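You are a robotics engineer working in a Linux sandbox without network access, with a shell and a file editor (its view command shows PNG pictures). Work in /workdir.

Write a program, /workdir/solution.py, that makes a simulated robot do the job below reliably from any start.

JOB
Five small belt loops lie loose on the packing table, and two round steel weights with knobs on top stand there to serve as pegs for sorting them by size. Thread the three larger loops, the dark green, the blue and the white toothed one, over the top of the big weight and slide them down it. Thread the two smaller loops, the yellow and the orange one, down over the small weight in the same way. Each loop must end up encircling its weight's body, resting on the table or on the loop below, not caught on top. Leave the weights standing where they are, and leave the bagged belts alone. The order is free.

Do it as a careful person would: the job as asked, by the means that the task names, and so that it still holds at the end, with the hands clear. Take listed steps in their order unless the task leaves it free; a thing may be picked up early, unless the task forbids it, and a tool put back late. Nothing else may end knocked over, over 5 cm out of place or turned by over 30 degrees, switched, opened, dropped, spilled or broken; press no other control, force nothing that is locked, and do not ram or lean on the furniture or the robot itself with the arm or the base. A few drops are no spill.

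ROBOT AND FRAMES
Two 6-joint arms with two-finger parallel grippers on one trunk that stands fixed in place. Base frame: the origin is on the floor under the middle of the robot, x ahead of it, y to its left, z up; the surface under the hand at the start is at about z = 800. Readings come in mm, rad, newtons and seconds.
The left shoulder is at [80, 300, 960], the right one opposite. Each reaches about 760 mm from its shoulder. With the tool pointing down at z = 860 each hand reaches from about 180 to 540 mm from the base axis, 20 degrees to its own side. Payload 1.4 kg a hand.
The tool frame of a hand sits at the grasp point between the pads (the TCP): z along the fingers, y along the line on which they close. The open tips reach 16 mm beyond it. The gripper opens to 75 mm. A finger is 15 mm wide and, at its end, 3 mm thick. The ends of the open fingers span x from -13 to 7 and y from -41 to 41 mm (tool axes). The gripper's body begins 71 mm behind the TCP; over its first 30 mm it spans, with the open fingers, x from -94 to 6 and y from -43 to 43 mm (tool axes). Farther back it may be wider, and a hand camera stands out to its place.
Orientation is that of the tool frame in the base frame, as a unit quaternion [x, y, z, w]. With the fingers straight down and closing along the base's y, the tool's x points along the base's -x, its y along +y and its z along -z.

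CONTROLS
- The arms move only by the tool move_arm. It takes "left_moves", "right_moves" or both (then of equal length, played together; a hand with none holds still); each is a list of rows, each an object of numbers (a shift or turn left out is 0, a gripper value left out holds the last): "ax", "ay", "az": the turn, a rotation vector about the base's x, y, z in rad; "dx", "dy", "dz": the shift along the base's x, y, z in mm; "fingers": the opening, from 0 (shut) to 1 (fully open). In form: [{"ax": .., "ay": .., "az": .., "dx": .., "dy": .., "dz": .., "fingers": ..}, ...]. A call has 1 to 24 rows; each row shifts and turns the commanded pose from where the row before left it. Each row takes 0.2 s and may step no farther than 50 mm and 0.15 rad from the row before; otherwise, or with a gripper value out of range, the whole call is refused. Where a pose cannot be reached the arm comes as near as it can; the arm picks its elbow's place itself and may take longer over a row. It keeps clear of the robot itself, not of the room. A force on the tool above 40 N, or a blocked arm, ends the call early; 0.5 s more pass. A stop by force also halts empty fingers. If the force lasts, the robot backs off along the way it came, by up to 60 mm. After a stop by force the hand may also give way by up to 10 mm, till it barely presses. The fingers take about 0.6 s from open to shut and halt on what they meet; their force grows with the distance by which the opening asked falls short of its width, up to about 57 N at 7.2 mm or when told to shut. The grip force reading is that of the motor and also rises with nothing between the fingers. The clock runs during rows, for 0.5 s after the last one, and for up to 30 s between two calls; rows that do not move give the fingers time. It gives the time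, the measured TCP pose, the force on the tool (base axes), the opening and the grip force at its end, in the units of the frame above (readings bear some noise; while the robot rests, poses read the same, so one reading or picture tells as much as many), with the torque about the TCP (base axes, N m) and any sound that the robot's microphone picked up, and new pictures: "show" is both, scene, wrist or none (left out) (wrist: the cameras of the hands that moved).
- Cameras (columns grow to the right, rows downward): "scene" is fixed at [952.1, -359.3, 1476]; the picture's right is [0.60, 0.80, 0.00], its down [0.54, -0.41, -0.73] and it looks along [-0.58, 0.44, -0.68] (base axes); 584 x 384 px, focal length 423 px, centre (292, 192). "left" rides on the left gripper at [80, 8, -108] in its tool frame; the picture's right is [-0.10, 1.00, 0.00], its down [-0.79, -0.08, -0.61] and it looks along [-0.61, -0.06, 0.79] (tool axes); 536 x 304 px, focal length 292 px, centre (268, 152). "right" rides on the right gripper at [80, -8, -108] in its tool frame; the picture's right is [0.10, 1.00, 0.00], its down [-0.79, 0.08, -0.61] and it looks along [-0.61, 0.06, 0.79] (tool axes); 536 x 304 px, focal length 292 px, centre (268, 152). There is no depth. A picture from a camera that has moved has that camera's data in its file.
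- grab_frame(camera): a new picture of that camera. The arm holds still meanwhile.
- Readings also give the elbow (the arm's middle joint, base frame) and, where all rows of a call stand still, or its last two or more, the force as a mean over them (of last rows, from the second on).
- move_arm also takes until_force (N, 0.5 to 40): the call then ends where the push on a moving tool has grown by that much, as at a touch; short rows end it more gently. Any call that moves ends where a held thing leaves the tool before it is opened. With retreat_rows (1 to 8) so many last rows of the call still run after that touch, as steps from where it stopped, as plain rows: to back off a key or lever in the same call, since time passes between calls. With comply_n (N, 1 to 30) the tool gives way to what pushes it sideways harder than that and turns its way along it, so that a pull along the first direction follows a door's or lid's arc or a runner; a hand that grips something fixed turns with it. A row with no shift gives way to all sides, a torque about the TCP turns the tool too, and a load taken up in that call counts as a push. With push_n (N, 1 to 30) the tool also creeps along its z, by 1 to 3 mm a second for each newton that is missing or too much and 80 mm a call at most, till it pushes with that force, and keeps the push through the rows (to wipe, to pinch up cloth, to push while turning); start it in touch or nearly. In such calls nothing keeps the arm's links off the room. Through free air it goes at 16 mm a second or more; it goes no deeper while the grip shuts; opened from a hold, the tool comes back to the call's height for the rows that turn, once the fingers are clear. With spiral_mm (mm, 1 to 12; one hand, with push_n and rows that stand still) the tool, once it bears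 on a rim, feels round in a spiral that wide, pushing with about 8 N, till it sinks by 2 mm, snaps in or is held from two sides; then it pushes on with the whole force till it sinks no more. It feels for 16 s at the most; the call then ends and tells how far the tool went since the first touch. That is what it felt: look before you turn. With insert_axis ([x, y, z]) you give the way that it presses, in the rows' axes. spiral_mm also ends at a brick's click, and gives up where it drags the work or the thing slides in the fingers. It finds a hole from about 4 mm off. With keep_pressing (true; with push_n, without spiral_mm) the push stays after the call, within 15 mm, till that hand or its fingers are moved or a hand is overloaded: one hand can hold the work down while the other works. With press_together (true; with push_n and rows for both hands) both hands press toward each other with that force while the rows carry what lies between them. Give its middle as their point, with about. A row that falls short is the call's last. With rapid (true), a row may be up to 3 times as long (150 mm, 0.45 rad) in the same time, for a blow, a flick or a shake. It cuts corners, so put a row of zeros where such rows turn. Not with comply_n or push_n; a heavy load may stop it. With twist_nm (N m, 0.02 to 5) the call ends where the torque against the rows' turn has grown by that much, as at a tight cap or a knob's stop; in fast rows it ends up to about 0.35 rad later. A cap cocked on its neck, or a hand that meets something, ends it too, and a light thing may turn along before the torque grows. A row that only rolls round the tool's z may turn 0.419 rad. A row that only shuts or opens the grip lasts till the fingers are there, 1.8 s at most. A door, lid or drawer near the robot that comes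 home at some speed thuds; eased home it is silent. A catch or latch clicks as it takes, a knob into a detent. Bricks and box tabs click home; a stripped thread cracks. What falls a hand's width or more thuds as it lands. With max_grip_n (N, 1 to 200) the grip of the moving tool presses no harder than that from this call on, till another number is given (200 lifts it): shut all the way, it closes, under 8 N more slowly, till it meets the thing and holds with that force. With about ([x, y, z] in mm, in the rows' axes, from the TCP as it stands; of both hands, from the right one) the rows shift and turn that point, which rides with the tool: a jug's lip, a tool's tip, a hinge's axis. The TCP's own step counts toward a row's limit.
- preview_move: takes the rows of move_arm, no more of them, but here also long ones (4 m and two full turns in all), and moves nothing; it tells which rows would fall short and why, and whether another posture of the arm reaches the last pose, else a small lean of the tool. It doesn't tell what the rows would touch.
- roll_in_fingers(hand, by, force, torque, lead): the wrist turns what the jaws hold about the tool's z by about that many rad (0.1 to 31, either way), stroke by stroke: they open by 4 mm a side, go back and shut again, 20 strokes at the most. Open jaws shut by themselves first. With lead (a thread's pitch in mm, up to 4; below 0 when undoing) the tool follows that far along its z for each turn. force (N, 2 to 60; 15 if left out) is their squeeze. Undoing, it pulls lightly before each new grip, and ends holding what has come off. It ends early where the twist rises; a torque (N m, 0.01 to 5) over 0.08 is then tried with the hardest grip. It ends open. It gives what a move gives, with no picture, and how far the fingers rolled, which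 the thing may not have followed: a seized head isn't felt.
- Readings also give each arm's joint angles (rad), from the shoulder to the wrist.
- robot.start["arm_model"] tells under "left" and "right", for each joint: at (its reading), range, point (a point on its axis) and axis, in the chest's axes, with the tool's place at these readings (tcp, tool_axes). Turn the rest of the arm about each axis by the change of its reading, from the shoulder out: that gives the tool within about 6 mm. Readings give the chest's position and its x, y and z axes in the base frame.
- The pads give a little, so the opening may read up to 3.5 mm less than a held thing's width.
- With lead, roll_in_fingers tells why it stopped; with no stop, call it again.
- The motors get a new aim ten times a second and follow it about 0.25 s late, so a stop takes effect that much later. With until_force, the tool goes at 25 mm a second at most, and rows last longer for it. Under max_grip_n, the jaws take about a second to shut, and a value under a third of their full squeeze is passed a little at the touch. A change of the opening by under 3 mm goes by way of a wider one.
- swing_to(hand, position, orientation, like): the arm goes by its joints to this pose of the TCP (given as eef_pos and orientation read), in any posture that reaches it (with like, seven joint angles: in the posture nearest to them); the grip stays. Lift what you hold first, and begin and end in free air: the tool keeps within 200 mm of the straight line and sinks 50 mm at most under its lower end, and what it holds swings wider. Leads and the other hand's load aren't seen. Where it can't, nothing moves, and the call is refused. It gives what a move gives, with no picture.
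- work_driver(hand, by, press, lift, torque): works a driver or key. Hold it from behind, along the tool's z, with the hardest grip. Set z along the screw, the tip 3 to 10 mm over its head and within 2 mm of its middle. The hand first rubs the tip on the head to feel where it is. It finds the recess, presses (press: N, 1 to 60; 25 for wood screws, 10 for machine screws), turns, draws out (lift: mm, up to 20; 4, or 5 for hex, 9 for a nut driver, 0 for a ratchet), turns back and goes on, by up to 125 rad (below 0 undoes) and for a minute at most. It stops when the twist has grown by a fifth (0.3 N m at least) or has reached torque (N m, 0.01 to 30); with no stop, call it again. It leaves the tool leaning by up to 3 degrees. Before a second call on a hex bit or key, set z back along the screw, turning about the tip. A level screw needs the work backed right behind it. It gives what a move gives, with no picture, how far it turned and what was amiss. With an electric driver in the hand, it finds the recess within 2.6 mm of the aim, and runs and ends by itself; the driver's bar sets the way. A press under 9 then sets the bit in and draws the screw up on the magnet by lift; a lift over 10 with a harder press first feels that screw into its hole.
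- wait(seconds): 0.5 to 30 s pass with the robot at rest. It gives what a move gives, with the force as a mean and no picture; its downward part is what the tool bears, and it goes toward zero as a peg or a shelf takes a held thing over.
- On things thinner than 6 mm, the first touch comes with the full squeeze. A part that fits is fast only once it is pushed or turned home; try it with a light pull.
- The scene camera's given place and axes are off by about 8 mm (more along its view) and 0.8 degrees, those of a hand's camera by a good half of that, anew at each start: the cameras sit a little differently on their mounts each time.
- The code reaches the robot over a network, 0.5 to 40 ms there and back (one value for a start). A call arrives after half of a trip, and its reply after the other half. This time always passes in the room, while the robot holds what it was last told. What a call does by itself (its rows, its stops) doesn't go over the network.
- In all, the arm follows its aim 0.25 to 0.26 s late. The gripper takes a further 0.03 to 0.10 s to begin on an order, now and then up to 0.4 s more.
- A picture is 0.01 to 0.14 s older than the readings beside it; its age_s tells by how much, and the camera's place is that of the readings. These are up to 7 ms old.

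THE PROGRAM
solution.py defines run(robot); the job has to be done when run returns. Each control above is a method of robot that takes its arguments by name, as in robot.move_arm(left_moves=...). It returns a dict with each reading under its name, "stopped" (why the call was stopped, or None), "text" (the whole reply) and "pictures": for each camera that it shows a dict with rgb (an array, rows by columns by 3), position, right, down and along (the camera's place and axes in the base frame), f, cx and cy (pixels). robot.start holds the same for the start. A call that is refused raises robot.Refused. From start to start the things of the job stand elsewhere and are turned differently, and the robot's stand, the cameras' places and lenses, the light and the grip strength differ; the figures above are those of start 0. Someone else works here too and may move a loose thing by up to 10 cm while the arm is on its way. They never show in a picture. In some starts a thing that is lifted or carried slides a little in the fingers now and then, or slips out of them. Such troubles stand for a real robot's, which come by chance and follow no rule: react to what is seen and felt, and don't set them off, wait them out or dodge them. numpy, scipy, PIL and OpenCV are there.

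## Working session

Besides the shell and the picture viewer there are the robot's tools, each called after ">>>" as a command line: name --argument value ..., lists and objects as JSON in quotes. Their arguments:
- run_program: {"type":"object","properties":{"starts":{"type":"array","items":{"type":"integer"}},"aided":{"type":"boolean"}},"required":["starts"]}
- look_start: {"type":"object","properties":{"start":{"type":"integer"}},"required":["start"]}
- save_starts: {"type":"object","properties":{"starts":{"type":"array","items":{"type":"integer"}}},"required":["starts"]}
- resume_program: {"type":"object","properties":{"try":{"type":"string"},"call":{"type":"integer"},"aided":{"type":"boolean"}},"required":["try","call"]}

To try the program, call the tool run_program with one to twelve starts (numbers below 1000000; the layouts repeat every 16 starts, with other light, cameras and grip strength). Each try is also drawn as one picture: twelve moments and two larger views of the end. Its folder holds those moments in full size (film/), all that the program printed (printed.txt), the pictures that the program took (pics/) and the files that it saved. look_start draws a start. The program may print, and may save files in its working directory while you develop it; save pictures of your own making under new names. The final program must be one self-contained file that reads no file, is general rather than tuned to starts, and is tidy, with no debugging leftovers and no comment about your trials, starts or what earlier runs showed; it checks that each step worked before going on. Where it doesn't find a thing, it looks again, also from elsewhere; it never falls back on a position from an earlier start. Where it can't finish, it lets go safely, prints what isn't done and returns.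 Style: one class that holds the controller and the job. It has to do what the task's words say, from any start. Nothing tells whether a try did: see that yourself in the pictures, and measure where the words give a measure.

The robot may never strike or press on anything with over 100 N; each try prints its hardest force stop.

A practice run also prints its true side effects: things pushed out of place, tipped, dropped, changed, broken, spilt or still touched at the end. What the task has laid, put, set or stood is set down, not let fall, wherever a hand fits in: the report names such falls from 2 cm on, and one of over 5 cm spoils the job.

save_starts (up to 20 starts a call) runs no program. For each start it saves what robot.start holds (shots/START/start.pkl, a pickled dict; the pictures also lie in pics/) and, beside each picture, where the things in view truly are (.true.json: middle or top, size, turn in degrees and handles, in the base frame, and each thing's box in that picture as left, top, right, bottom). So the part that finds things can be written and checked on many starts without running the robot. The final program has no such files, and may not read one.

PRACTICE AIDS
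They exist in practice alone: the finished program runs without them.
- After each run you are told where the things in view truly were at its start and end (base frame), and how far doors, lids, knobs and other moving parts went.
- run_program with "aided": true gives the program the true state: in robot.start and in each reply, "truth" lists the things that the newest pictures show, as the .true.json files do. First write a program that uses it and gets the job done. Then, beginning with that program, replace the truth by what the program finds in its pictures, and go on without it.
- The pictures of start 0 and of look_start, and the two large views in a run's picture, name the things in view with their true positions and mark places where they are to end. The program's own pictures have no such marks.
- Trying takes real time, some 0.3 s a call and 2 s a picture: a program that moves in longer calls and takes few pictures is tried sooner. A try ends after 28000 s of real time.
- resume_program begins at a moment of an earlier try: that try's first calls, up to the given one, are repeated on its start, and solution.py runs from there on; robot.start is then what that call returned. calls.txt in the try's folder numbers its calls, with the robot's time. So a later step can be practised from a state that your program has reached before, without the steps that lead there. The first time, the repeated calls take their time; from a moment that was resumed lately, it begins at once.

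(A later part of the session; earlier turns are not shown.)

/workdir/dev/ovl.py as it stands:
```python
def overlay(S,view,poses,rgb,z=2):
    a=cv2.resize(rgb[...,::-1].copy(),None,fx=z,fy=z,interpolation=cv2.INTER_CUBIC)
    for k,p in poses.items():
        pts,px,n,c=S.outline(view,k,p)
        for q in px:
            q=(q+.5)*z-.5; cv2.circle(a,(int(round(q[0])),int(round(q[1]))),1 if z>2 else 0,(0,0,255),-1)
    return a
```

```bash
cd /workdir && cat dev/tr.sh dev/touch2.py dev/nudge.py; for s in 119 131 134 135 137; do echo == $s; grep -n -B14 -A2 "SETBACK.*caught" runs/035_start$s/trace.txt | cut -c1-200; done
```

```text
#!/bin/bash
# tr.sh run start from to
awk -v a=${3:-0} -v b=${4:-9999} '$1>=a && $1<=b' /workdir/runs/$1_start$2/trace.txt | sed -e 's/  */ /g' -e 's/\[ /[/g' -e 's/ \]/]/g' | cut -c1-${5:-150}
import glob,re,sys,numpy as np
R=[]
for f in sorted(sum((glob.glob('runs/%s_*/trace.txt'%r) for r in sys.argv[1:]),[])):
    for l in open(f):
        m=re.search(r'move (.) \[(.*?)\] lean (\S+) hd (\S+) miss \[(.*?)\] rot (\S+) F \[(.*?)\] op (\S+) T',l)
        if m:
            p=np.array(m[2].split(),float); miss=np.array(m[5].split(),float); F=np.array(m[7].split(','),float)
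            if p[2]<812 and float(m[8])>25: R.append((miss[2],np.linalg.norm(F)))
R=np.array(R); print(len(R)); print(np.percentile(R,[0,2,10,50,90,98,100],axis=0).T.round(1))
import glob,sys,pickle,re,numpy as np
np.set_printoptions(precision=1,suppress=True,linewidth=200)
for f in sorted(sum((glob.glob('runs/%s_*/views.pkl'%r) for r in sys.argv[1:]),[])):
    V=pickle.load(open(f,'rb')); T=open(f.replace('views.pkl','trace.txt')).read()
    for name in ('orange','yellow'):
        idx=[i for i,e in enumerate(V) if e['held']==name]
        if not idx: continue
        i0,i1=idx[0],idx[-1]; c=lambda i,k='small':np.array(V[i]['truth'][k]['centre'],float)
        m=V[i1]['matches'][0]; tool=m['tool']; y=tool[:2,1]/np.linalg.norm(tool[:2,1]); 
        w=c(i1); rel=c(i1,name)-w
        side=np.sign((m['pose'][:2,3]-tool[:2,3])@y); inward=side*y; fw=np.array([y[1],-y[0]])
        d1,d2=(c(i1)-c(i0))[:2],(c(i1+1)-c(i1))[:2]
        rad=(m['pose'][:2,3]-tool[:2,3])
        D=re.findall(r'DESCENT %s.*\(array\(\[([^\]]*)\]\), (\S+)\)'%name,T)[-1]
        print(f[5:17].ljust(13),name,'lean %2.0f'%np.degrees(np.arccos(-tool[2,2])),'op',V[i1]['opening'],'lowering',np.array([d1@inward,d1@fw]),'release',np.array([d2@inward,d2@fw]),'rel',np.array([rel[:2]@inward,rel[:2]@fw,rel[2]]),'room',D[1],D[0].split(',')[2])
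== 119
143- 85 141.1    rel seen [-5.   2.  30.8] true [-5.  1. 30.] tilt 0.4 2 fix [-31.6  -1.6   0.4] [-2.4 -1.2 -0. ]
144- 86 142.7 move l [417.9  99.  865. ] lean 2 hd -70 miss [-0.2 -0.3  0.7] rot 0.3 F [-6.0, 2.7, -0.9] op 5.1 
145- 87 143.4    match v29 orange 0.77 [-0.1  0.3  0. ] [0.1 0.3 0. ] n 67 sp 5.0
146- 87 143.4    match v29 small 0.75 [ 1.3  2.1 -0.4] [ 0.1 -0.1  0. ] n 157 sp 4.0
147- 87 143.4    rel seen [-1.1 -1.5 30.7] true [-1. -2. 29.] tilt 0.6 2 fix [-32.7  -3.6   0.9] [-2.5 -1.1 -0. ]
148- 88 145.0 move l [417.9  98.7 864.9] lean 1 hd -70 miss [-0.3  1.2  1.7] rot 0.2 F [3.8, -3.1, -0.1] op 5.1 
149- 89 146.4 move l [417.9  98.7 849. ] lean 1 hd -70 miss [ 0.5 -1.5  1.8] rot 0.5 F [-4.0, 2.4, 0.3] op 5.1 
150- 90 147.1    match v30 orange 0.82 [0.2 0.2 0.1] [0.3 0.  0. ] n 67 sp 5.0
151- 90 147.1    match v30 small 0.64 [-0.5  0.6  1. ] [0.1 0.1 0. ] n 141 sp 2.5
152- 90 147.1    rel seen [-0.   1.  12.5] true [ 0.  1. 12.] tilt 0.5 2 fix [-32.4  -4.1  -0.1] [-2.6 -1.2 -0. ]
153- 91 149.2 move l [414.2  98.1 830.2] lean 2 hd -70 miss [ -3.7  -0.1 -13.3] rot 1.1 F [4.7, -2.2, 5.4] op 5.1 T
154- 92 149.9    match v31 orange 0.82 [-0.2 -0.2 -0.2] [ 0.2 -0.1  0. ] n 67 sp 5.0
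155- 92 149.9    match v31 small 0.66 [-0.7 -1.   0.3] [-0.  -0.1 -0. ] n 141 sp 2.5
156- 92 149.9    rel seen [1.1 0.2 9.7] true [ 1.  0. 10.] tilt 1.0 1 fix [-31.6  -3.1  -0.3] [-2.6 -1.1 -0. ]
157: 92 149.9 SETBACK the orange loop caught on the small weight
158- 93 152.6 move l [418.7  99.2 904.5] lean 2 hd -70 miss [-0.4  0.1  2.4] rot 0.4 F [-3.9, 1.2, -1.0] op 4.8 
159- 94 155.1 move l [433.7 167.  906. ] lean 6 hd -27 miss [-0.2  0.   1.4] rot 0.6 F [7.5, -3.7, 0.5] op 4.8 
== 131
127- 79 126.0 move l [488.4 222.8 863.8] lean 1 hd -10 miss [-0.8 -0.3  1. ] rot 0.2 F [0.3, 0.1, 1.0] op 3.4 
128- 80 126.7    match v26 orange 0.77 [-0.1 -0.  -0.1] [0.2 0.2 0. ] n 56 sp 5.0
129- 80 126.7    match v26 small 0.73 [0.4 3.2 1.2] [ 0.1 -0.1  0. ] n 109 sp 4.6
130- 80 126.7    rel seen [ 0.3 -2.9 28.9] true [ 0. -3. 29.] tilt 0.1 1 fix [ 1.8 28.4  0.8] [-1.6  4.7 -0. ]
131- 81 128.3 move l [488.5 222.9 863.8] lean 1 hd -10 miss [0.5 0.1 1. ] rot 0.4 F [5.3, -2.3, -0.8] op 3.4 
132- 82 129.7 move l [488.5 222.9 848. ] lean 1 hd -10 miss [-0.   0.8  0.5] rot 0.3 F [0.3, -1.2, 1.5] op 3.4 
133- 83 130.4    match v27 orange 0.80 [ 0.3 -0.1 -0.3] [-0.1 -0.1 -0. ] n 56 sp 5.0
134- 83 130.4    match v27 small 0.62 [ 0.6  1.7 -0.2] [-0.   0.1  0. ] n 112 sp 2.5
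135- 83 130.4    rel seen [-0.4 -2.7 14.8] true [ 0. -2. 15.] tilt 0.2 1 fix [ 1.1 26.6  1. ] [-1.6  4.6  0. ]
136- 84 132.0 move l [488.1 223.  848.3] lean 1 hd -10 miss [1.  0.6 0.6] rot 0.3 F [-5.5, 1.4, -0.6] op 3.4 
137- 85 133.5 move l [489.1 226.5 829.5] lean 1 hd -10 miss [  1.    3.9 -12. ] rot 0.5 F [-2.5, -0.1, 4.9] op 3.4 T
138- 86 134.2    match v28 orange 0.81 [-0.4 -0.1  0. ] [-0.2  0.3  0. ] n 56 sp 5.0
139- 86 134.2    match v28 small 0.67 [-0.5  1.4  0.1] [-0.1 -0.   0. ] n 109 sp 2.5
140- 86 134.2    rel seen [ 0.  -2.   8.5] true [ 0. -1. 10.] tilt 0.4 1 fix [ 1.5 25.2  0.9] [-1.5  4.6  0. ]
141: 86 134.2 SETBACK the orange loop caught on the small weight
142- 87 136.9 move l [488.6 221.1 903.6] lean 1 hd -10 miss [0.3 1.4 0.2] rot 0.2 F [1.0, -0.4, -1.5] op 3.4 
143- 88 138.2 move l [457.  161.2 903.7] lean 0 hd -13 miss [ 0.9 -0.   1.8] rot 0.5 F [6.3, -2.5, 0.1] op 3.4 
== 134
157- 92 154.7 move l [633.7 155.9 864.2] lean 36 hd -10 miss [-1.6  1.1 -1.2] rot 0.4 F [4.2, -0.8, -1.7] op 1.3 
158- 93 155.7 move l [633.7 155.9 864.2] lean 36 hd -10 miss [ 0.4 -0.4 -0.3] rot 0.3 F [7.4, -2.9, 0.2] op 1.3 
159- 94 157.1 move l [633.7 155.9 848.4] lean 36 hd -10 miss [ 0.8  0.2 -0.9] rot 0.3 F [-1.6, -0.4, 2.2] op 1.3 
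160- 95 157.8    match v32 orange 0.64 [ 1.  -0.9 -0.7] [-0.5  0.8 -0. ] n 62 sp 5.0
161- 95 157.8    match v32 small 0.61 [-1.5 -0.7 -0.7] [-0.1 -0.3  0. ] n 135 sp 2.5
162- 95 157.8    rel seen [ 1.9 -0.4 16. ] true [-1.  2. 18.] tilt 1.4 1 fix [ 8.9  4.9 -5. ] [-2.6  2.3 -0. ]
163- 96 159.7 move l [632.5 156.6 849.2] lean 37 hd -10 miss [ 1.8 -0.3  4.3] rot 0.6 F [6.2, -1.3, -1.2] op 1.3 
164- 97 160.6 move l [632.5 156.6 849.2] lean 37 hd -10 miss [-3.3  0.6 -6.5] rot 1.4 F [6.2, -1.3, -0.3] op 1.3 
165- 98 161.8 move l [632.5 156.6 849.2] lean 37 hd -10 miss [ 0.2  0.1 -1.4] rot 0.2 F [-6.2, 2.8, -0.1] op 1.3 
166- 99 163.4 move l [632.5 159.1 830.4] lean 37 hd -10 miss [ -3.3   1.6 -11.1] rot 1.4 F [1.2, -0.8, 4.4] op 1.3 T
167-100 164.1    TRUTH small [631.0, 130.0, 819.0] -> [633.0, 128.0, 819.0] tilt 0
168-100 164.1    match v33 orange 0.69 [-1.2  0.9  1. ] [-0.2 -0.4 -0. ] n 59 sp 5.0
169-100 164.1    match v33 small 0.59 [ 1.5 -1.5 -0.6] [ 0.2  0.1 -0. ] n 113 sp 2.6
170-100 164.1    rel seen [0.8 3.1 9.6] true [-2.  5. 11.] tilt 1.9 1 fix [ 7.3  6.5 -4.6] [-2.7  2.2 -0. ]
171:100 164.1 SETBACK the orange loop caught on the small weight
172-101 166.7 move l [634.3 159.  903.9] lean 38 hd -10 miss [0.  0.3 1. ] rot 0.1 F [-0.8, -0.5, -2.1] op 1.3 
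173-102 168.5 move l [541.6  74.2 904.2] lean 35 hd -16 miss [ 1.3 -1.8  0.1] rot 0.2 F [0.1, -0.8, -0.2] op 1.3 
== 135
134- 81 130.7    match v26 small 0.55 [11.6 -0.5  2.3] [-0.2  0.1 -0. ] n 161 sp 5.0
135- 81 130.7    rel seen [-12.1   0.   29.7] true [-5. -3. 21.] tilt 0.7 4 fix [-16.9   0.4  10.3] [ 1.   3.4 -0. ]
136- 82 132.6 move l [444.1  89.9 863.4] lean 5 hd -30 miss [0.8 1.1 0.3] rot 0.2 F [-5.0, 2.6, -1.0] op 6.8 
137- 83 133.3    match v27 yellow 0.82 [-0.  -0.   0.1] [-0.3  0.1 -0. ] n 67 sp 5.0
138- 83 133.3    match v27 small 0.56 [-0.9  1.5  1.5] [0.3 0.2 0. ] n 157 sp 4.0
139- 83 133.3    rel seen [ 0.1 -2.3 31.6] true [ 6. -4. 24.] tilt 0.6 5 fix [-16.2  -0.7   8.9] [ 0.7  3.2 -0. ]
140- 84 135.3 move l [443.6  88.9 847.3] lean 5 hd -30 miss [ 0.4  1.3 -3.8] rot 0.5 F [1.7, -1.1, 4.6] op 6.8 
141- 85 136.0    match v28 yellow 0.82 [-0.1  0.2  0.2] [0.1 0.2 0. ] n 67 sp 5.0
142- 85 136.0    match v28 small 0.53 [-1.2 -1.2  1.2] [ 0.1  0.2 -0. ] n 126 sp 2.5
143- 85 136.0    rel seen [ 0.3 -1.  20.2] true [ 6. -3. 14.] tilt 0.3 5 fix [-15.1   0.6   7.7] [ 0.6  3.  -0. ]
144- 86 138.2 move l [440.6  86.2 827.4] lean 5 hd -30 miss [ -3.4  -1.1 -20.3] rot 1.1 F [5.6, -2.5, 11.2] op 6.8 T
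145- 87 139.2    match v29 yellow 0.82 [-0.4  0.2  1.3] [2.2 0.8 0. ] n 67 sp 5.0
146- 87 139.2    match v29 small 0.56 [-2.2 -1.1  1.2] [ 0.2  0.3 -0. ] n 117 sp 2.6
147- 87 139.2    rel seen [ 1.7 -1.4 18.3] true [ 6. -3. 14.] tilt 2.3 4 fix [-13.1   1.8   6.5] [ 0.3  2.7 -0. ]
148: 87 139.2 SETBACK the yellow loop caught on the small weight
149- 88 141.8 move l [445.9  88.3 903.9] lean 7 hd -30 miss [-0.5 -0.4 -1.2] rot 0.2 F [1.6, -0.3, -1.8] op 6.8 
150- 89 143.2 move l [452.6 170.5 902.6] lean 6 hd -25 miss [0.1 0.5 0.9] rot 0.1 F [3.8, -1.7, 0.8] op 6.8 
== 137
188-116 230.4 grip 0.0 -> 3.6
189-117 232.7 move l [590.6 148.3 907. ] lean 39 hd -20 miss [-2.3 -0.4 -2.8] rot 0.4 F [1.8, -0.4, -1.6] op 3.6 
190-118 234.5 move l [591.3 236.2 906.6] lean 40 hd 2 miss [-0.6 -1.1  0.1] rot 0.3 F [5.1, -0.4, 0.5] op 3.6 
191-119 235.3    match v42 yellow 0.78 [ 3.7 -0.4  5.4] [-2.4 -6.7  0. ] n 64 sp 5.0
192-119 235.3    match v42 small 0.73 [ 1.  -4.6 -0.5] [-0.   0.7 -0. ] n 211 sp 12.6
193-119 235.3    rel seen [ -73.  -109.7   77.5] true [ -72. -109.   78.] tilt 7.5 7 fix [ 4.6 12.9  6.4] [-1.6 -1.9 -0. ]
194-119 235.3 DESCENT yellow (array([ 0. ,  0. , 46.6]), 7.1) (array([-0.5,  0.5, 30.8]), 6.3) (array([-1.5,  3.5, 10.6]), 3.2)
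195-120 237.9 move l [660.8 349.7 905.1] lean 34 hd 10 miss [ 0.9 -0.8  0.9] rot 1.5 F [10.2, 0.0, 3.0] op 3.6 
196-121 239.7 move l [660.8 349.7 864. ] lean 34 hd 10 miss [ 2.7 -0.8  4.1] rot 0.6 F [-10.8, -0.3, 0.0] op 3.2 
197-122 240.4    match v43 yellow 0.75 [-0.2  0.2 -0.8] [1.  0.1 0. ] n 67 sp 5.0
198-122 240.4    match v43 small 0.65 [-2.  -2.3  1.4] [ 0.4 -0.1  0. ] n 108 sp 6.2
199-122 240.4    rel seen [-0.7  3.  27.2] true [-2.  3. 28.] tilt 0.7 1 fix [ 6.8 15.6  4.8] [-1.9 -1.8 -0. ]
200-123 242.2 move l [661.  349.8 864.4] lean 33 hd 10 miss [1.2 0.1 5. ] rot 0.5 F [0.2, -0.1, -1.6] op 3.2 
201-124 243.4 move l [660.5 350.3 848.6] lean 33 hd 10 miss [-2.7 -1.5 -9.9] rot 0.7 F [2.5, 0.1, 0.2] op 3.2 
202:124 243.4 SETBACK the yellow loop caught on the small weight
203-125 244.9 move l [663.2 351.8 904.3] lean 34 hd 10 miss [-4.6  0.2 -7.5] rot 2.0 F [11.3, -0.3, 1.2] op 3.2 
204-126 246.7 move l [598.1 241.  904. ] lean 35 hd 2 miss [ 5.7 -1.4  8.3] rot 1.2 F [-3.1, 1.2, -3.1] op 3.2 
```

```bash
cd /workdir && dev/tr.sh 035 135 72 96 170; python3 dev/vw.py 035:135 25 26 27 28
```

```text
 72 117.2 match v24 yellow 0.80 [9. -6.2 3.1] [-0.3 -0.3 0.] n 91 sp 6.0
 72 117.2 fix [-19.8 5.2 14.1] [1.1 3.5 -0.]
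 73 118.6 move l [352.6 75.2 856.4] lean 5 hd -40 miss [-0. -1. 0.7] rot 0.3 F [-3.6, 1.1, 0.6] op 29.4 
 74 120.1 move l [351.4 76.4 834.4] lean 5 hd -40 miss [0.8 -0.1 0.9] rot 0.2 F [0.0, 0.4, 1.2] op 29.4 T
 75 121.4 grip 0.0 -> 7.0
 76 123.5 move l [350. 75.8 908.1] lean 5 hd -40 miss [0.6 -0.6 1.1] rot 0.2 F [0.0, 0.1, -1.5] op 7.0 
 77 125.3 move l [454.8 160. 905.8] lean 0 hd -26 miss [0.8 -1.2 -0.4] rot 0.4 F [-5.2, 2.1, -0.4] op 7.0 
 78 126.0 match v25 yellow 0.82 [3.9 -1.1 4.4] [4.2 2.4 0.] n 66 sp 5.0
 78 126.0 match v25 small 0.63 [-10.6 5.6 1.1] [0.3 0.1 -0.] n 240 sp 12.8
 78 126.0 rel seen [22.6 68.6 76.1] true [18. 67. 64.] tilt 4.8 1 fix [-9.4 0.2 12.7] [0.8 3.5 -0.]
 78 126.0 DESCENT yellow (array([0. , 0. , 46.6]), 7.1) (array([-0.5, -1. , 30.8]), 6.0) (array([-3.5, -3.5, 11.]), 2.2)
 79 128.3 move l [439.9 89.9 904.4] lean 5 hd -30 miss [0.4 -0. -0.2] rot 0.4 F [4.6, -2.9, 0.2] op 6.8 
 80 130.0 move l [439.9 89.9 863.] lean 5 hd -30 miss [0.3 0.3 0.8] rot 0.3 F [0.3, -1.4, 1.6] op 6.8 
 81 130.7 match v26 yellow 0.82 [-0.1 0.1 -0.4] [0.4 0.5 0.] n 67 sp 5.0
 81 130.7 match v26 small 0.55 [11.6 -0.5 2.3] [-0.2 0.1 -0.] n 161 sp 5.0
 81 130.7 rel seen [-12.1 0. 29.7] true [-5. -3. 21.] tilt 0.7 4 fix [-16.9 0.4 10.3] [1. 3.4 -0.]
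 82 132.6 move l [444.1 89.9 863.4] lean 5 hd -30 miss [0.8 1.1 0.3] rot 0.2 F [-5.0, 2.6, -1.0] op 6.8 
 83 133.3 match v27 yellow 0.82 [-0. -0. 0.1] [-0.3 0.1 -0.] n 67 sp 5.0
 83 133.3 match v27 small 0.56 [-0.9 1.5 1.5] [0.3 0.2 0.] n 157 sp 4.0
 83 133.3 rel seen [0.1 -2.3 31.6] true [6. -4. 24.] tilt 0.6 5 fix [-16.2 -0.7 8.9] [0.7 3.2 -0.]
 84 135.3 move l [443.6 88.9 847.3] lean 5 hd -30 miss [0.4 1.3 -3.8] rot 0.5 F [1.7, -1.1, 4.6] op 6.8 
 85 136.0 match v28 yellow 0.82 [-0.1 0.2 0.2] [0.1 0.2 0.] n 67 sp 5.0
 85 136.0 match v28 small 0.53 [-1.2 -1.2 1.2] [0.1 0.2 -0.] n 126 sp 2.5
 85 136.0 rel seen [0.3 -1. 20.2] true [6. -3. 14.] tilt 0.3 5 fix [-15.1 0.6 7.7] [0.6 3. -0.]
 86 138.2 move l [440.6 86.2 827.4] lean 5 hd -30 miss [-3.4 -1.1 -20.3] rot 1.1 F [5.6, -2.5, 11.2] op 6.8 T
 87 139.2 match v29 yellow 0.82 [-0.4 0.2 1.3] [2.2 0.8 0.] n 67 sp 5.0
 87 139.2 match v29 small 0.56 [-2.2 -1.1 1.2] [0.2 0.3 -0.] n 117 sp 2.6
 87 139.2 rel seen [1.7 -1.4 18.3] true [6. -3. 14.] tilt 2.3 4 fix [-13.1 1.8 6.5] [0.3 2.7 -0.]
 87 139.2 SETBACK the yellow loop caught on the small weight
 88 141.8 move l [445.9 88.3 903.9] lean 7 hd -30 miss [-0.5 -0.4 -1.2] rot 0.2 F [1.6, -0.3, -1.8] op 6.8 
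 89 143.2 move l [452.6 170.5 902.6] lean 6 hd -25 miss [0.1 0.5 0.9] rot 0.1 F [3.8, -1.7, 0.8] op 6.8 
 90 143.9 match v30 yellow 0.83 [0.1 0.2 -0.5] [-0.4 0.6 0.] n 67 sp 5.0
 90 143.9 match v30 small 0.61 [-9.8 4.5 -1.2] [-0.1 0.4 0.] n 243 sp 11.1
 90 143.9 rel seen [16. 77.2 75.4] true [10. 78. 69.] tilt 3.7 3 fix [-6. -3. 7.8] [0.5 2.3 -0.]
 90 143.9 DESCENT yellow (array([0. , 0. , 46.6]), 7.1) (array([0. , -1. , 30.8]), 6.1) (array([-3.5, -3.5, 12.]), 2.2)
 91 146.2 move l [442. 89.9 905.2] lean 8 hd -30 miss [1.1 -0.4 1.1] rot 0.3 F [-2.6, 1.8, -0.3] op 6.5 
 92 147.9 move l [442. 89.9 862.5] lean 8 hd -30 miss [0. 0.1 2.3] rot 0.3 F [-0.3, 0.0, 1.0] op 6.5 
 93 148.7 match v31 yellow 0.81 [-0.2 -0.3 -0.2] [-0.3 0.5 0.] n 67 sp 5.0
 93 148.7 match v31 small 0.57 [8. -2.7 2.7] [0.2 0.4 -0.] n 147 sp 5.0
 93 148.7 rel seen [-8.7 2.7 28.] true [-6. 1. 25.] tilt 0.3 4 fix [-14. -0. 5.] [0.2 1.9 -0.]
 94 150.6 move l [442.6 90. 862.5] lean 8 hd -30 miss [-0.8 -0.1 0.4] rot 0.2 F [-8.3, 3.5, -1.3] op 6.5 
 95 151.3 match v32 yellow 0.82 [-0.1 0.2 0.1] [-0.2 0.1 -0.] n 67 sp 5.0
 95 151.3 match v32 small 0.59 [1.9 1.1 -1.3] [0.3 -0.1 -0.] n 155 sp 4.0
 95 151.3 rel seen [-1. -0.5 34.3] true [3. -1. 29.] tilt 0.3 3 fix [-15.8 -0.8 6.4] [-0. 2. -0.]
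 96 153.5 move l [442.7 88.8 846.4] lean 8 hd -30 miss [0.7 -0.2 0.3] rot 0.2 F [-0.8, 0.4, 2.5] op 6.5 
```

View /workdir/view/s.png

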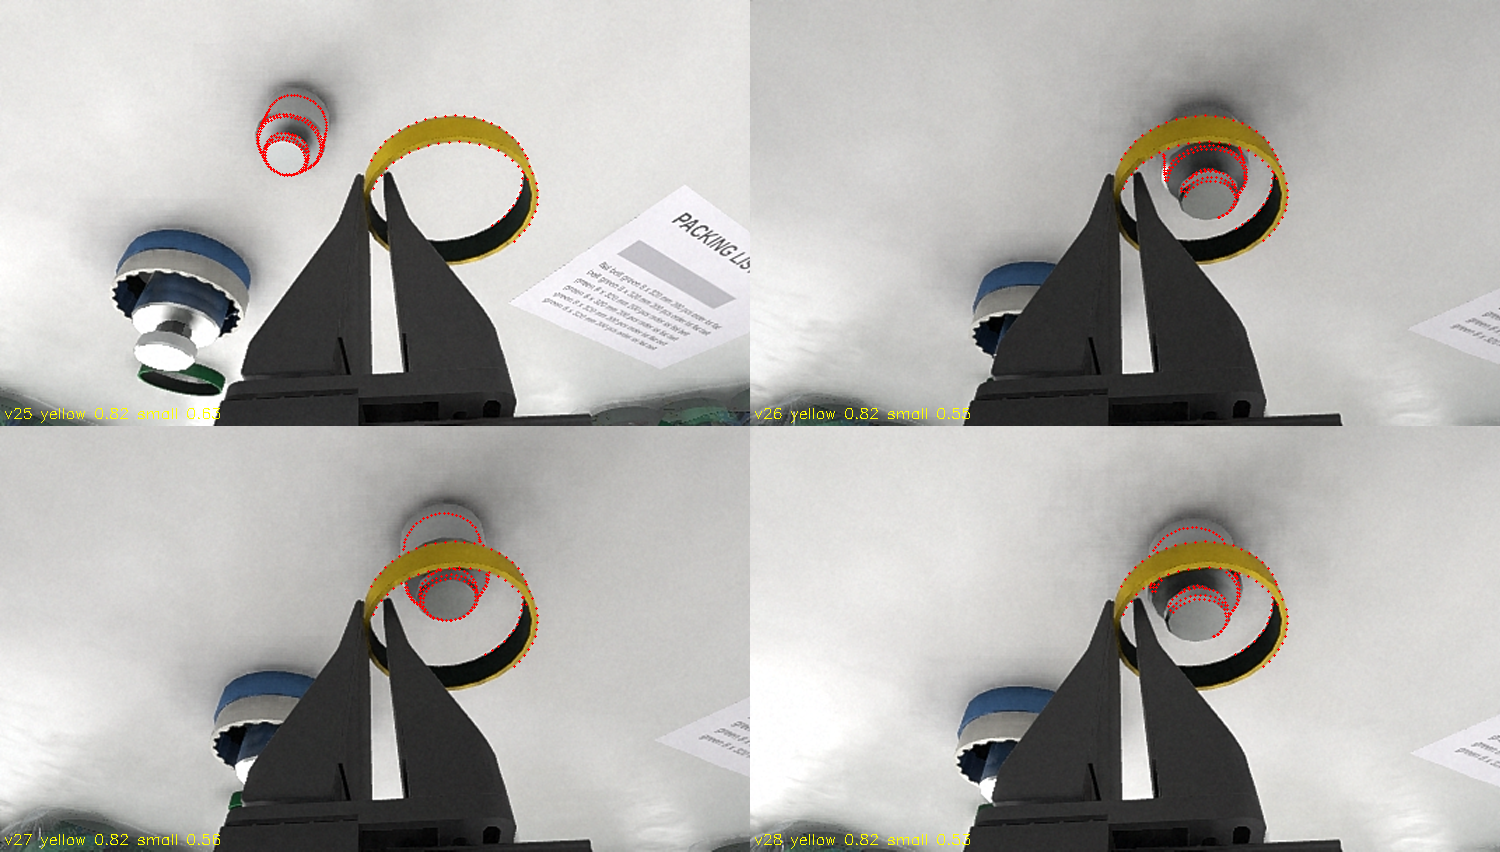

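```bash
cd /workdir && dev/tr.sh 035 135 55 73 170; python3 dev/vw.py 035:135 20 21 22 23 24
```

```text
 55 89.0 match v18 white 0.58 [-0. -0.3 -0.2] [-0.4 0.7 -0.] n 68 sp 5.0
 55 89.0 match v18 big 0.79 [-0.3 -0.4 0.1] [0.1 0.1 -0.] n 115 sp 2.6
 55 89.0 rel seen [-3.3 1.2 -9.6] true [-4. 1. -9.] tilt 0.7 0 fix [5.8 -8. -2.] [-2.1 -0.6 -0.]
 56 91.0 move r [510.3 -18.2 842.4] lean 24 hd 50 miss [-1.6 0.9 -0.4] rot 0.2 F [-1.1, -0.7, -0.8] op 6.5 T
 57 92.2 grip 11.5 -> 11.4
 58 93.7 move r [511.3 -17.9 854.9] lean 24 hd 50 miss [0.2 -0.1 1.7] rot 0.3 F [-0.5, -1.4, -2.8] op 11.4 T
 59 94.4 match v19 white 0.62 [0.9 -1.2 -9.7] [0.5 -0.5 -0.2] n 78 sp 3.0
 60 96.7 move r [511.1 -17.8 903.9] lean 24 hd 50 miss [-0.4 -0.6 -0.6] rot 0.3 F [-6.0, -2.8, -1.2] op 11.4 
 61 98.5 move r [501.2 -70.5 903.4] lean 18 hd 27 miss [0.2 -1.3 0.5] rot 0.2 F [4.9, 2.4, -0.1] op 74.6 
 62 99.2 match v20 big 0.80 [5.3 -3.8 0.3] [-0.1 -0.5 0.] n 212 sp 11.8
 62 99.2 fix [1.4 -4.4 -1.9] [-2. -0.1 -0.]
 62 99.2 match v20 green 0.87 [-0.4 -0.7 -1.] [-0.1 -0.3 -2.1] n 115 sp 15.0
 62 99.2 match v20 white 0.62 [-0. 0.5 -0.1] [0.3 -0.3 0.] n 105 sp 4.0
 63 103.7 move r [300. -380. 950.] lean 0 hd -17 miss [-0.3 0.1 -1.8] rot 0.8 F [3.1, -0.6, 0.9] op 74.6 
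 64 106.4 move l [435.3 119.5 902.] lean 0 hd -26 miss [2.9 1.8 0.4] rot 0.4 F [-6.2, 2.1, -0.9] op 74.9 
 65 107.1 match v21 small 0.61 [22. -1.4 -12.5] [-1.6 -3.8 0.] n 241 sp 27.2
 65 107.1 fix [-14.3 -1.7 15.5] [1.6 3.8 -0.]
 65 107.1 match v21 yellow 0.42 [-26.8 5.7 2.] [-0.2 0.2 -0.] n 83 sp 15.0
 66 109.0 move l [372.9 102.2 902.] lean 0 hd -32 miss [-0.7 2. -0.7] rot 0.6 F [5.0, -3.0, 0.4] op 74.9 
 67 109.7 match v22 yellow 0.52 [-24.7 5.1 8.9] [0.1 0.1 0.] n 121 sp 10.6
 67 109.7 fix [-15.9 -0.9 15.5] [1.4 3.8 -0.]
 67 109.7 discover v22 left yellow [364.2 97.4 814.9] 5 [383.0, 90.0, 806.0] 0
 68 112.2 move l [328.4 121.3 942.] lean 0 hd -34 miss [-0.1 -0.2 -0.9] rot 0.4 F [5.5, -2.7, 1.5] op 74.9 
 69 113.0 match v23 yellow 0.75 [-4.7 1.2 -2.2] [0.6 0.5 -0.] n 121 sp 10.4
 69 113.0 fix [-12.4 -0.9 17.2] [0.8 3.3 -0.]
 69 113.0 CHOOSE yellow None left lean 0 nu 50 excess -45
 70 115.0 move l [351.2 75.2 902.8] lean 5 hd -40 miss [0.9 -0.7 0.8] rot 0.3 F [-4.0, 3.9, -1.4] op 29.4 
 71 116.5 move l [351.2 75.2 856.4] lean 5 hd -40 miss [1.1 -0.6 1.6] rot 0.3 F [2.6, -0.5, 1.0] op 29.4 
 72 117.2 match v24 yellow 0.80 [9. -6.2 3.1] [-0.3 -0.3 0.] n 91 sp 6.0
 72 117.2 fix [-19.8 5.2 14.1] [1.1 3.5 -0.]
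 73 118.6 move l [352.6 75.2 856.4] lean 5 hd -40 miss [-0. -1. 0.7] rot 0.3 F [-3.6, 1.1, 0.6] op 29.4 
```

View /workdir/view/s.png

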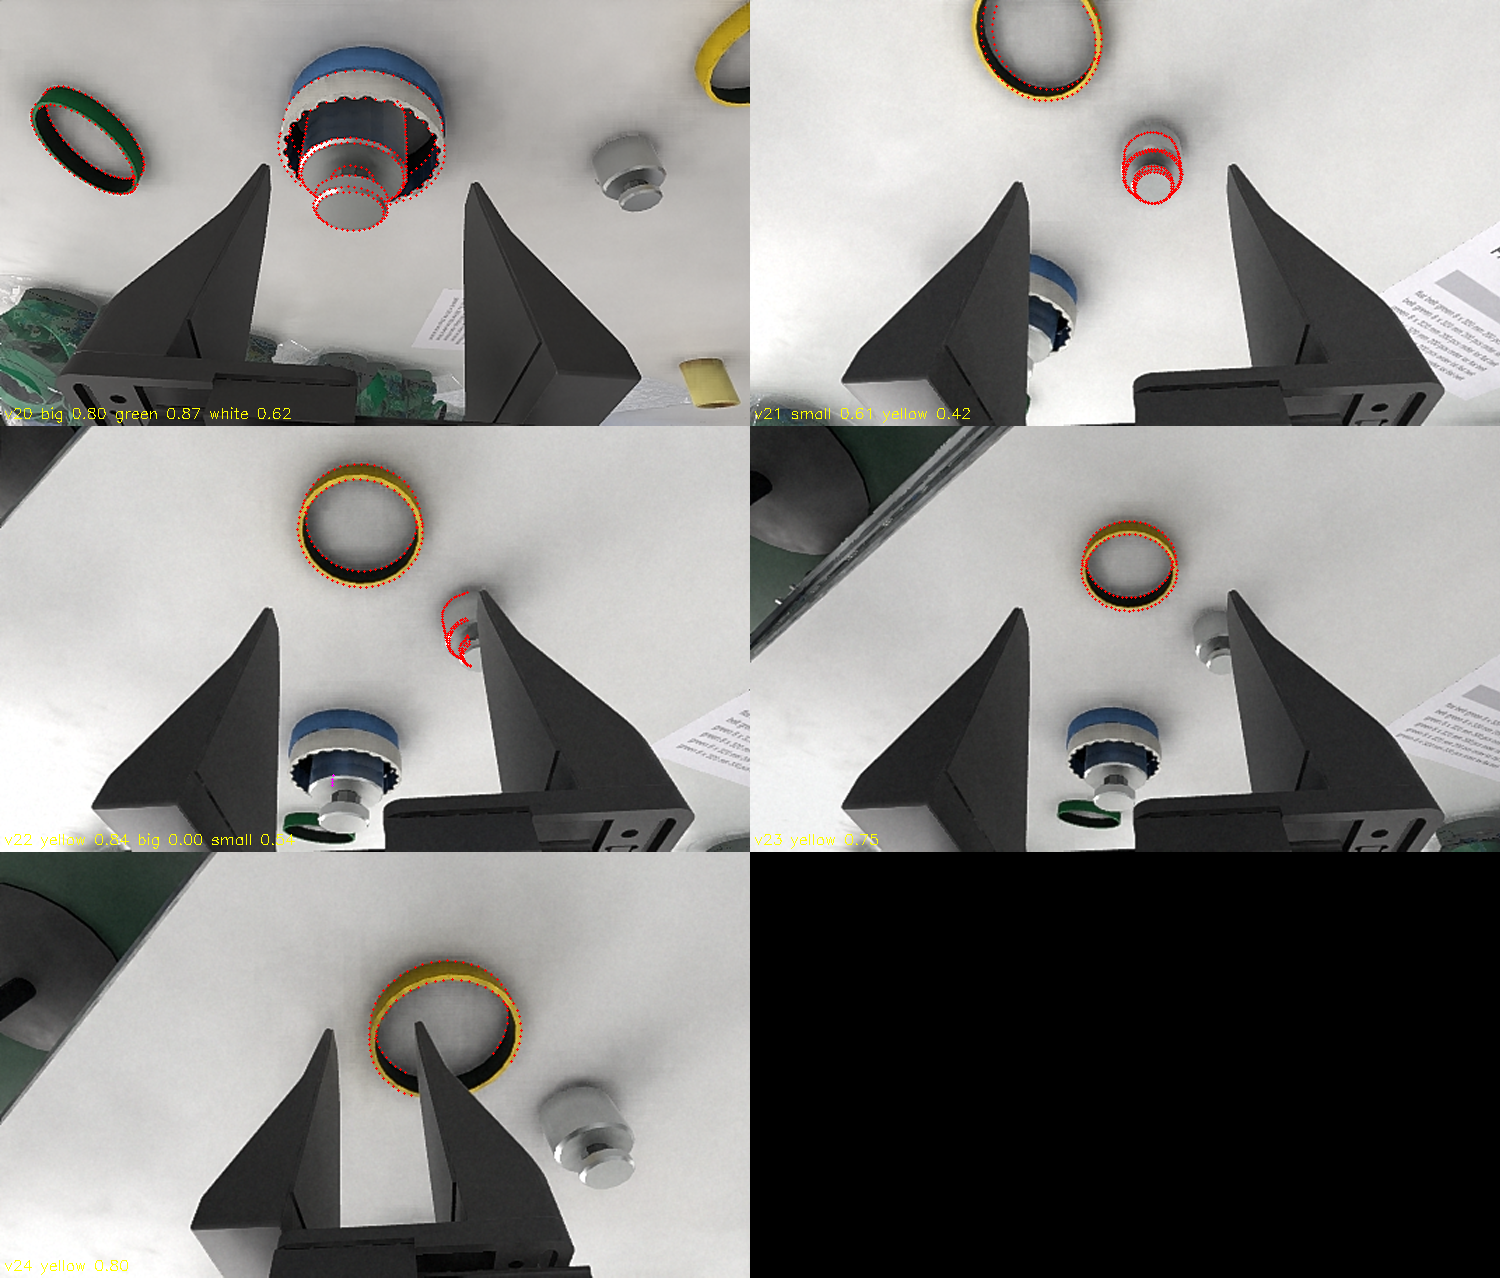

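```bash
cd /workdir && dev/tr.sh 035 120 0 25 170; echo; grep -n "SETBACK" runs/035_start137/trace.txt; dev/tr.sh 035 137 55 92 170
```

```text
 1 1.2 move l [394.6 299.2 902.1] lean 1 hd -0 miss [0.1 -0.1 -1.2] rot 0.1 F [0.5, 0.9, -1.6] op 75.0 
 2 3.0 move l [300. 380. 950.] lean 0 hd 17 miss [1.6 1.1 -0.1] rot 0.2 F [3.6, 0.7, 0.5] op 75.0 
 3 4.2 move r [397.2 -300.4 902.4] lean 1 hd 0 miss [0.7 -0.3 -1.] rot 0.3 F [-3.1, 0.0, -2.5] op 75.0 
 4 5.9 move r [300. -380. 950.] lean 0 hd -17 miss [2.2 0.3 0.2] rot 0.2 F [3.3, 0.3, 0.2] op 75.0 
 5 5.9 discover v3 None blue [402.8 -160.9 800.] 0 [400.0, -160.0, 808.0] 0
 5 5.9 discover v3 None white [332.7 -48.4 800.] 0 [326.0, -44.0, 808.0] 0
 5 5.9 discover v3 None orange [353.9 312.1 800.] 0 [350.0, 309.0, 804.0] 0
 5 5.9 discover v3 None yellow False False None None
 5 5.9 discover v3 None green [545.3 -227.7 800.] 0 [541.0, -226.0, 806.0] 0
 5 5.9 discover v3 None big False False [466.0, -48.0, 833.0] 0
 5 5.9 discover v3 None small [441.7 210.4 800.] 0 [449.0, 201.0, 819.0] 0
 6 35.9 move l [368.8 141.6 992.6] lean 6 hd -27 miss [-0.3 -0.1 1.3] rot 0.3 F [0.5, 0.6, -0.2] op 75.0 
 7 36.7 fix [-12.5 7.6 1.1] [-0.9 -2.9 0.]
 7 36.7 discover v4 left yellow [341. 92.2 800.] 0 [355.0, 78.0, 806.0] 0
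 7 36.7 discover v4 left big False False [466.0, -48.0, 833.0] 0
 8 45.2 move l [489.8 151.8 993.5] lean 24 hd -19 miss [-2. 1.7 0.1] rot 0.4 F [-1.6, 0.5, -0.3] op 75.0 
 9 45.9 discover v5 left big [449.8 -32.3 800.] 0 [466.0, -48.0, 833.0] 0
 10 50.9 move l [300. 380. 950.] lean 0 hd 17 miss [1.9 -1.2 -1.3] rot 0.2 F [2.1, 1.2, 0.9] op 75.0 
 11 54.0 move r [422.5 -51. 902.6] lean 6 hd 34 miss [0.2 -0.3 -0.4] rot 0.5 F [-3.8, -3.8, -2.1] op 75.0 
 12 54.8 match v6 big 0.75 [13.6 -11.3 -0.2] [1. 1.2 -0.] n 213 sp 28.2
 12 54.8 fix [-15.7 13.1 -0.6] [-1. -1.2 0.]
 12 54.8 match v6 yellow 0.80 [-10. -4.8 -0.9] [0.3 0.1 0.] n 115 sp 15.0
 13 57.2 move r [381.5 -169.5 902.] lean 0 hd 22 miss [-1.8 -0.1 0.2] rot 0.2 F [6.5, 2.8, 1.3] op 75.0 
 14 58.0 match v7 blue 0.72 [-19.6 14.2 -1.] [0.4 -0.1 0.] n 119 sp 12.4
 14 58.0 fix [-4.7 2.8 0.5] [-1.4 -1.1 0.]
 14 58.0 match v7 white 0.70 [-19.2 2.5 0.1] [0.1 -0. 0.] n 73 sp 15.0
 14 58.0 CHOOSE blue None right lean 0 nu 60 excess -31
 15 60.2 move r [375.9 -124. 902.] lean 0 hd 30 miss [2.1 1. 0.8] rot 0.3 F [-4.0, -2.2, 0.1] op 30.0 
 16 62.0 move r [375.9 -124. 845.5] lean 0 hd 30 miss [0.6 -0.4 0.4] rot 0.2 F [-0.1, -0.9, 2.1] op 30.0 
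 17 62.8 match v8 blue 0.76 [3.3 2.1 -0.1] [-0.1 0.1 0.] n 95 sp 6.0
 17 62.8 fix [-8. 0.7 0.7] [-1.3 -1.2 0.]
 18 64.0 move r [375.9 -124. 845.5] lean 0 hd 30 miss [0.4 -0.4 -0.4] rot 0.2 F [-5.2, -3.4, -0.2] op 30.0 
 19 66.3 move r [375.9 -124. 809.] lean 0 hd 30 miss [-0.4 0.5 -7.2] rot 0.1 F [2.8, 0.8, 6.0] op 29.7 T
 20 67.5 move r [375.9 -124. 823.7] lean 0 hd 30 miss [0.8 0. 1.7] rot 0.6 F [0.8, 0.0, -2.1] op 30.0 T
 21 69.0 grip 0.0 -> 1.4
 22 71.4 move r [376.6 -123.6 909.6] lean 0 hd 30 miss [0.4 -0.1 -0.7] rot 0.0 F [5.1, 1.5, -1.7] op 1.4 
 23 72.9 move r [451.8 -93.7 914.2] lean 6 hd 34 miss [0.1 -0. -0.3] rot 0.2 F [-11.0, -5.0, -2.7] op 1.4 
 24 73.7 match v9 blue 0.78 [-2.6 -1.5 -1.] [-0.5 -0. 0.] n 84 sp 5.0
 24 73.7 match v9 big 0.71 [6.5 -17.1 0.6] [0.2 0. -0.] n 166 sp 11.6
 24 73.7 rel seen [15.2 -76.4 64.6] true [10. -78. 65.] tilt 5.7 6 fix [-14.6 9.9 0.2] [-1.4 -1.2 0.]
 24 73.7 DESCENT blue (array([0., 0., 74.]), 8.1) (array([0. , 0. , 49.1]), 8.1) (array([-5. , -0.5, 12.]), -1.8)
 25 77.8 move r [412. -36.5 910.5] lean 0 hd 90 miss [0.5 -0. -0.2] rot 0.3 F [2.8, 3.1, 1.0] op 1.4 

121: 69 131.1 SETBACK the small weight is not where it was
202:124 243.4 SETBACK the yellow loop caught on the small weight
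 55 98.2 grip 7.4 -> 8.4
 56 99.8 move l [621.5 22. 853.4] lean 47 hd -20 miss [-1.1 1.1 1.9] rot 0.2 F [2.6, -1.5, -2.1] op 8.4 T
 57 100.5 TRUTH white [603.0, -28.0, 829.0] -> [604.0, -25.0, 824.0] tilt 0
 57 100.5 match v19 white 0.66 [-0.8 -1.6 -11.6] [-0.4 -0.3 -0.1] n 77 sp 3.0
 58 102.7 move l [622.6 20.8 902.2] lean 47 hd -20 miss [-0.2 -0.2 1.8] rot 0.2 F [0.0, -1.0, -2.4] op 8.4 
 59 104.3 move l [549.8 15.8 903.4] lean 30 hd -30 miss [-1.7 1.2 -1.2] rot 0.2 F [-0.1, 0.0, 1.2] op 75.2 
 60 105.0 match v20 big 0.79 [-3.5 -2.9 3.7] [-0.1 0. 0.] n 202 sp 11.9
 60 105.0 fix [3.6 9.3 3.] [-1.9 -0.9 0.]
 60 105.0 match v20 green 0.74 [-4.8 1.1 -1.7] [0. 0. -0.7] n 70 sp 15.0
 60 105.0 match v20 white 0.62 [2. 0.1 0.1] [0.1 -0.4 0.] n 99 sp 4.0
 61 108.5 move l [557.2 252.2 903.4] lean 18 hd -5 miss [2.3 -0.9 0.3] rot 0.3 F [-7.1, 0.3, -0.8] op 75.2 
 62 109.2 TRUTH small [605.0, 237.0, 819.0] -> [664.0, 315.0, 819.0] tilt 0
 62 109.2 match v21 small 0.03 [13.4 34.7 2.] [-0.4 -0. -0.] n 229 sp 15.4
 62 109.2 discover v21 left small False False [664.0, 315.0, 819.0] 0
 63 109.2 discover v22 None small False False [664.0, 315.0, 819.0] 0
 64 117.3 move l [535.6 254.3 943.1] lean 12 hd -5 miss [-1.8 1.9 -5.4] rot 1.0 F [1.3, 0.3, 1.8] op 75.2 
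 65 118.0 match v23 small 0.15 [13.1 50. 1.4] [-0.2 0.9 0.] n 209 sp 15.5
 65 118.0 discover v23 left small False False [664.0, 315.0, 819.0] 0
 66 118.0 discover v24 None small [643.7 5.4 800.] 0 [664.0, 315.0, 819.0] 0
 67 130.4 move l [572.9 41.1 903.1] lean 35 hd -27 miss [1. 0.9 0.5] rot 0.2 F [-6.8, 3.8, -0.1] op 75.2 
 68 131.1 match v25 small 0.30 [2.1 -4.1 -2.2] [0.2 0.7 -0.] n 122 sp 18.3
 68 131.1 discover v25 left small False False [664.0, 315.0, 819.0] 0
 69 131.1 discover v26 None small [643.8 6. 800.] 0 [664.0, 315.0, 819.0] 0
 69 131.1 SETBACK the small weight is not where it was
 70 143.7 move l [300. 380. 950.] lean 0 hd 17 miss [-0.6 0.5 -1.8] rot 0.8 F [2.7, -0.4, 1.4] op 75.2 
 71 143.7 discover v27 None small False False [664.0, 315.0, 819.0] 0
 72 152.5 move r [537. -58.3 923.5] lean 24 hd 27 miss [-0.2 -0.7 -1.4] rot 0.2 F [-12.2, -5.7, -4.1] op 74.4 
 73 153.2 discover v28 right small False False [664.0, 315.0, 819.0] 0
 74 161.5 move r [300. -380. 950.] lean 0 hd -17 miss [-0.9 0.4 -1.1] rot 0.3 F [3.3, -0.8, 1.3] op 74.4 
 75 164.2 move l [368.8 141.6 992.6] lean 6 hd -27 miss [-0.1 -1.8 1.1] rot 0.4 F [-1.5, 1.2, -1.0] op 75.2 
 76 164.9 discover v29 left small False False [664.0, 315.0, 819.0] 0
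 77 169.2 move l [489.8 151.8 993.5] lean 24 hd -19 miss [1.4 2.8 2.4] rot 0.5 F [-4.9, 2.1, -1.9] op 75.2 
 78 170.0 discover v30 left small [673.8 326.7 800.] 0 [664.0, 315.0, 819.0] 0
 79 173.4 move l [611.2 324. 903.5] lean 24 hd 2 miss [1.5 -0.3 -3.9] rot 0.3 F [-6.2, 0.1, 0.2] op 75.2 
 80 174.2 match v31 small 0.72 [-4.9 -4.8 -3.2] [-0.9 1.3 -0.] n 249 sp 28.7
 80 174.2 fix [6. 12.5 4.9] [-1.1 -2.2 -0.]
 81 176.6 move l [449.9 347.4 902.] lean 0 hd 7 miss [-0.6 2.1 -0.8] rot 0.3 F [5.2, 0.2, 0.4] op 75.2 
 82 177.3 match v32 orange 0.82 [1.9 2.4 4.8] [-0.2 -0.4 0.] n 118 sp 13.9
 82 177.3 fix [4.9 9.7 0.2] [-0.8 -1.8 -0.]
 82 177.3 CHOOSE orange None left lean 40 nu 80 excess -4
 83 180.7 move l [462. 371.2 902.8] lean 40 hd 10 miss [0.5 1.8 -1.7] rot 0.3 F [3.1, -0.5, 0.6] op 29.6 
 84 182.7 move l [462. 371.2 838.4] lean 40 hd 10 miss [2. 0.8 4.4] rot 0.8 F [-0.8, -0.5, 2.4] op 29.6 
 85 183.4 match v33 orange 0.83 [1.9 0.7 -7.6] [0.3 0.5 0.] n 112 sp 7.8
 85 183.4 fix [2.6 9.2 7.2] [-1.2 -2.3 -0.]
 86 184.6 move l [462. 371.2 838.] lean 40 hd 10 miss [1. -0.1 2.3] rot 0.5 F [-2.7, -2.1, 1.2] op 29.6 
 87 186.6 move l [462. 371.2 809.8] lean 40 hd 10 miss [1.6 1.1 -6.4] rot 0.3 F [-5.4, 0.4, 10.9] op 29.2 T
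 88 187.6 move l [462. 371.2 815.4] lean 40 hd 10 miss [1.6 -0.2 -1.2] rot 0.1 F [-5.8, -0.7, 5.3] op 29.6 T
 89 188.7 grip 0.0 -> 1.2
 90 191.0 move l [462.1 371.2 902.8] lean 40 hd 10 miss [-0.3 -0.8 -2.1] rot 0.6 F [-1.1, -0.6, -2.4] op 1.2 
 91 193.2 move l [591.3 236.2 902.8] lean 40 hd 2 miss [1.7 -0.4 0.3] rot 0.3 F [-5.6, 2.0, -1.1] op 1.2 
 92 193.9 match v34 orange 0.81 [-1. 0.4 -1.3] [0.4 0.1 0.] n 76 sp 5.0
 92 193.9 match v34 small 0.75 [-3.4 -1.8 1.5] [0.4 0.3 -0.] n 238 sp 13.2
 92 193.9 rel seen [-74.2 -109.4 68.1] true [-73. -110. 70.] tilt 0.5 0 fix [5.5 11.7 5.9] [-1.6 -2.6 -0.]
 92 193.9 DESCENT orange (array([0. , 0. , 46.6]), 4.5) (array([0. , 0. , 30.8]), 4.5) (array([-1.5, 3.5, 12.]), 0.7)
```

```bash
cd /workdir && python3 dev/vw.py 035:137 21 22 23 24 25 27
```

```text
(no output)
```

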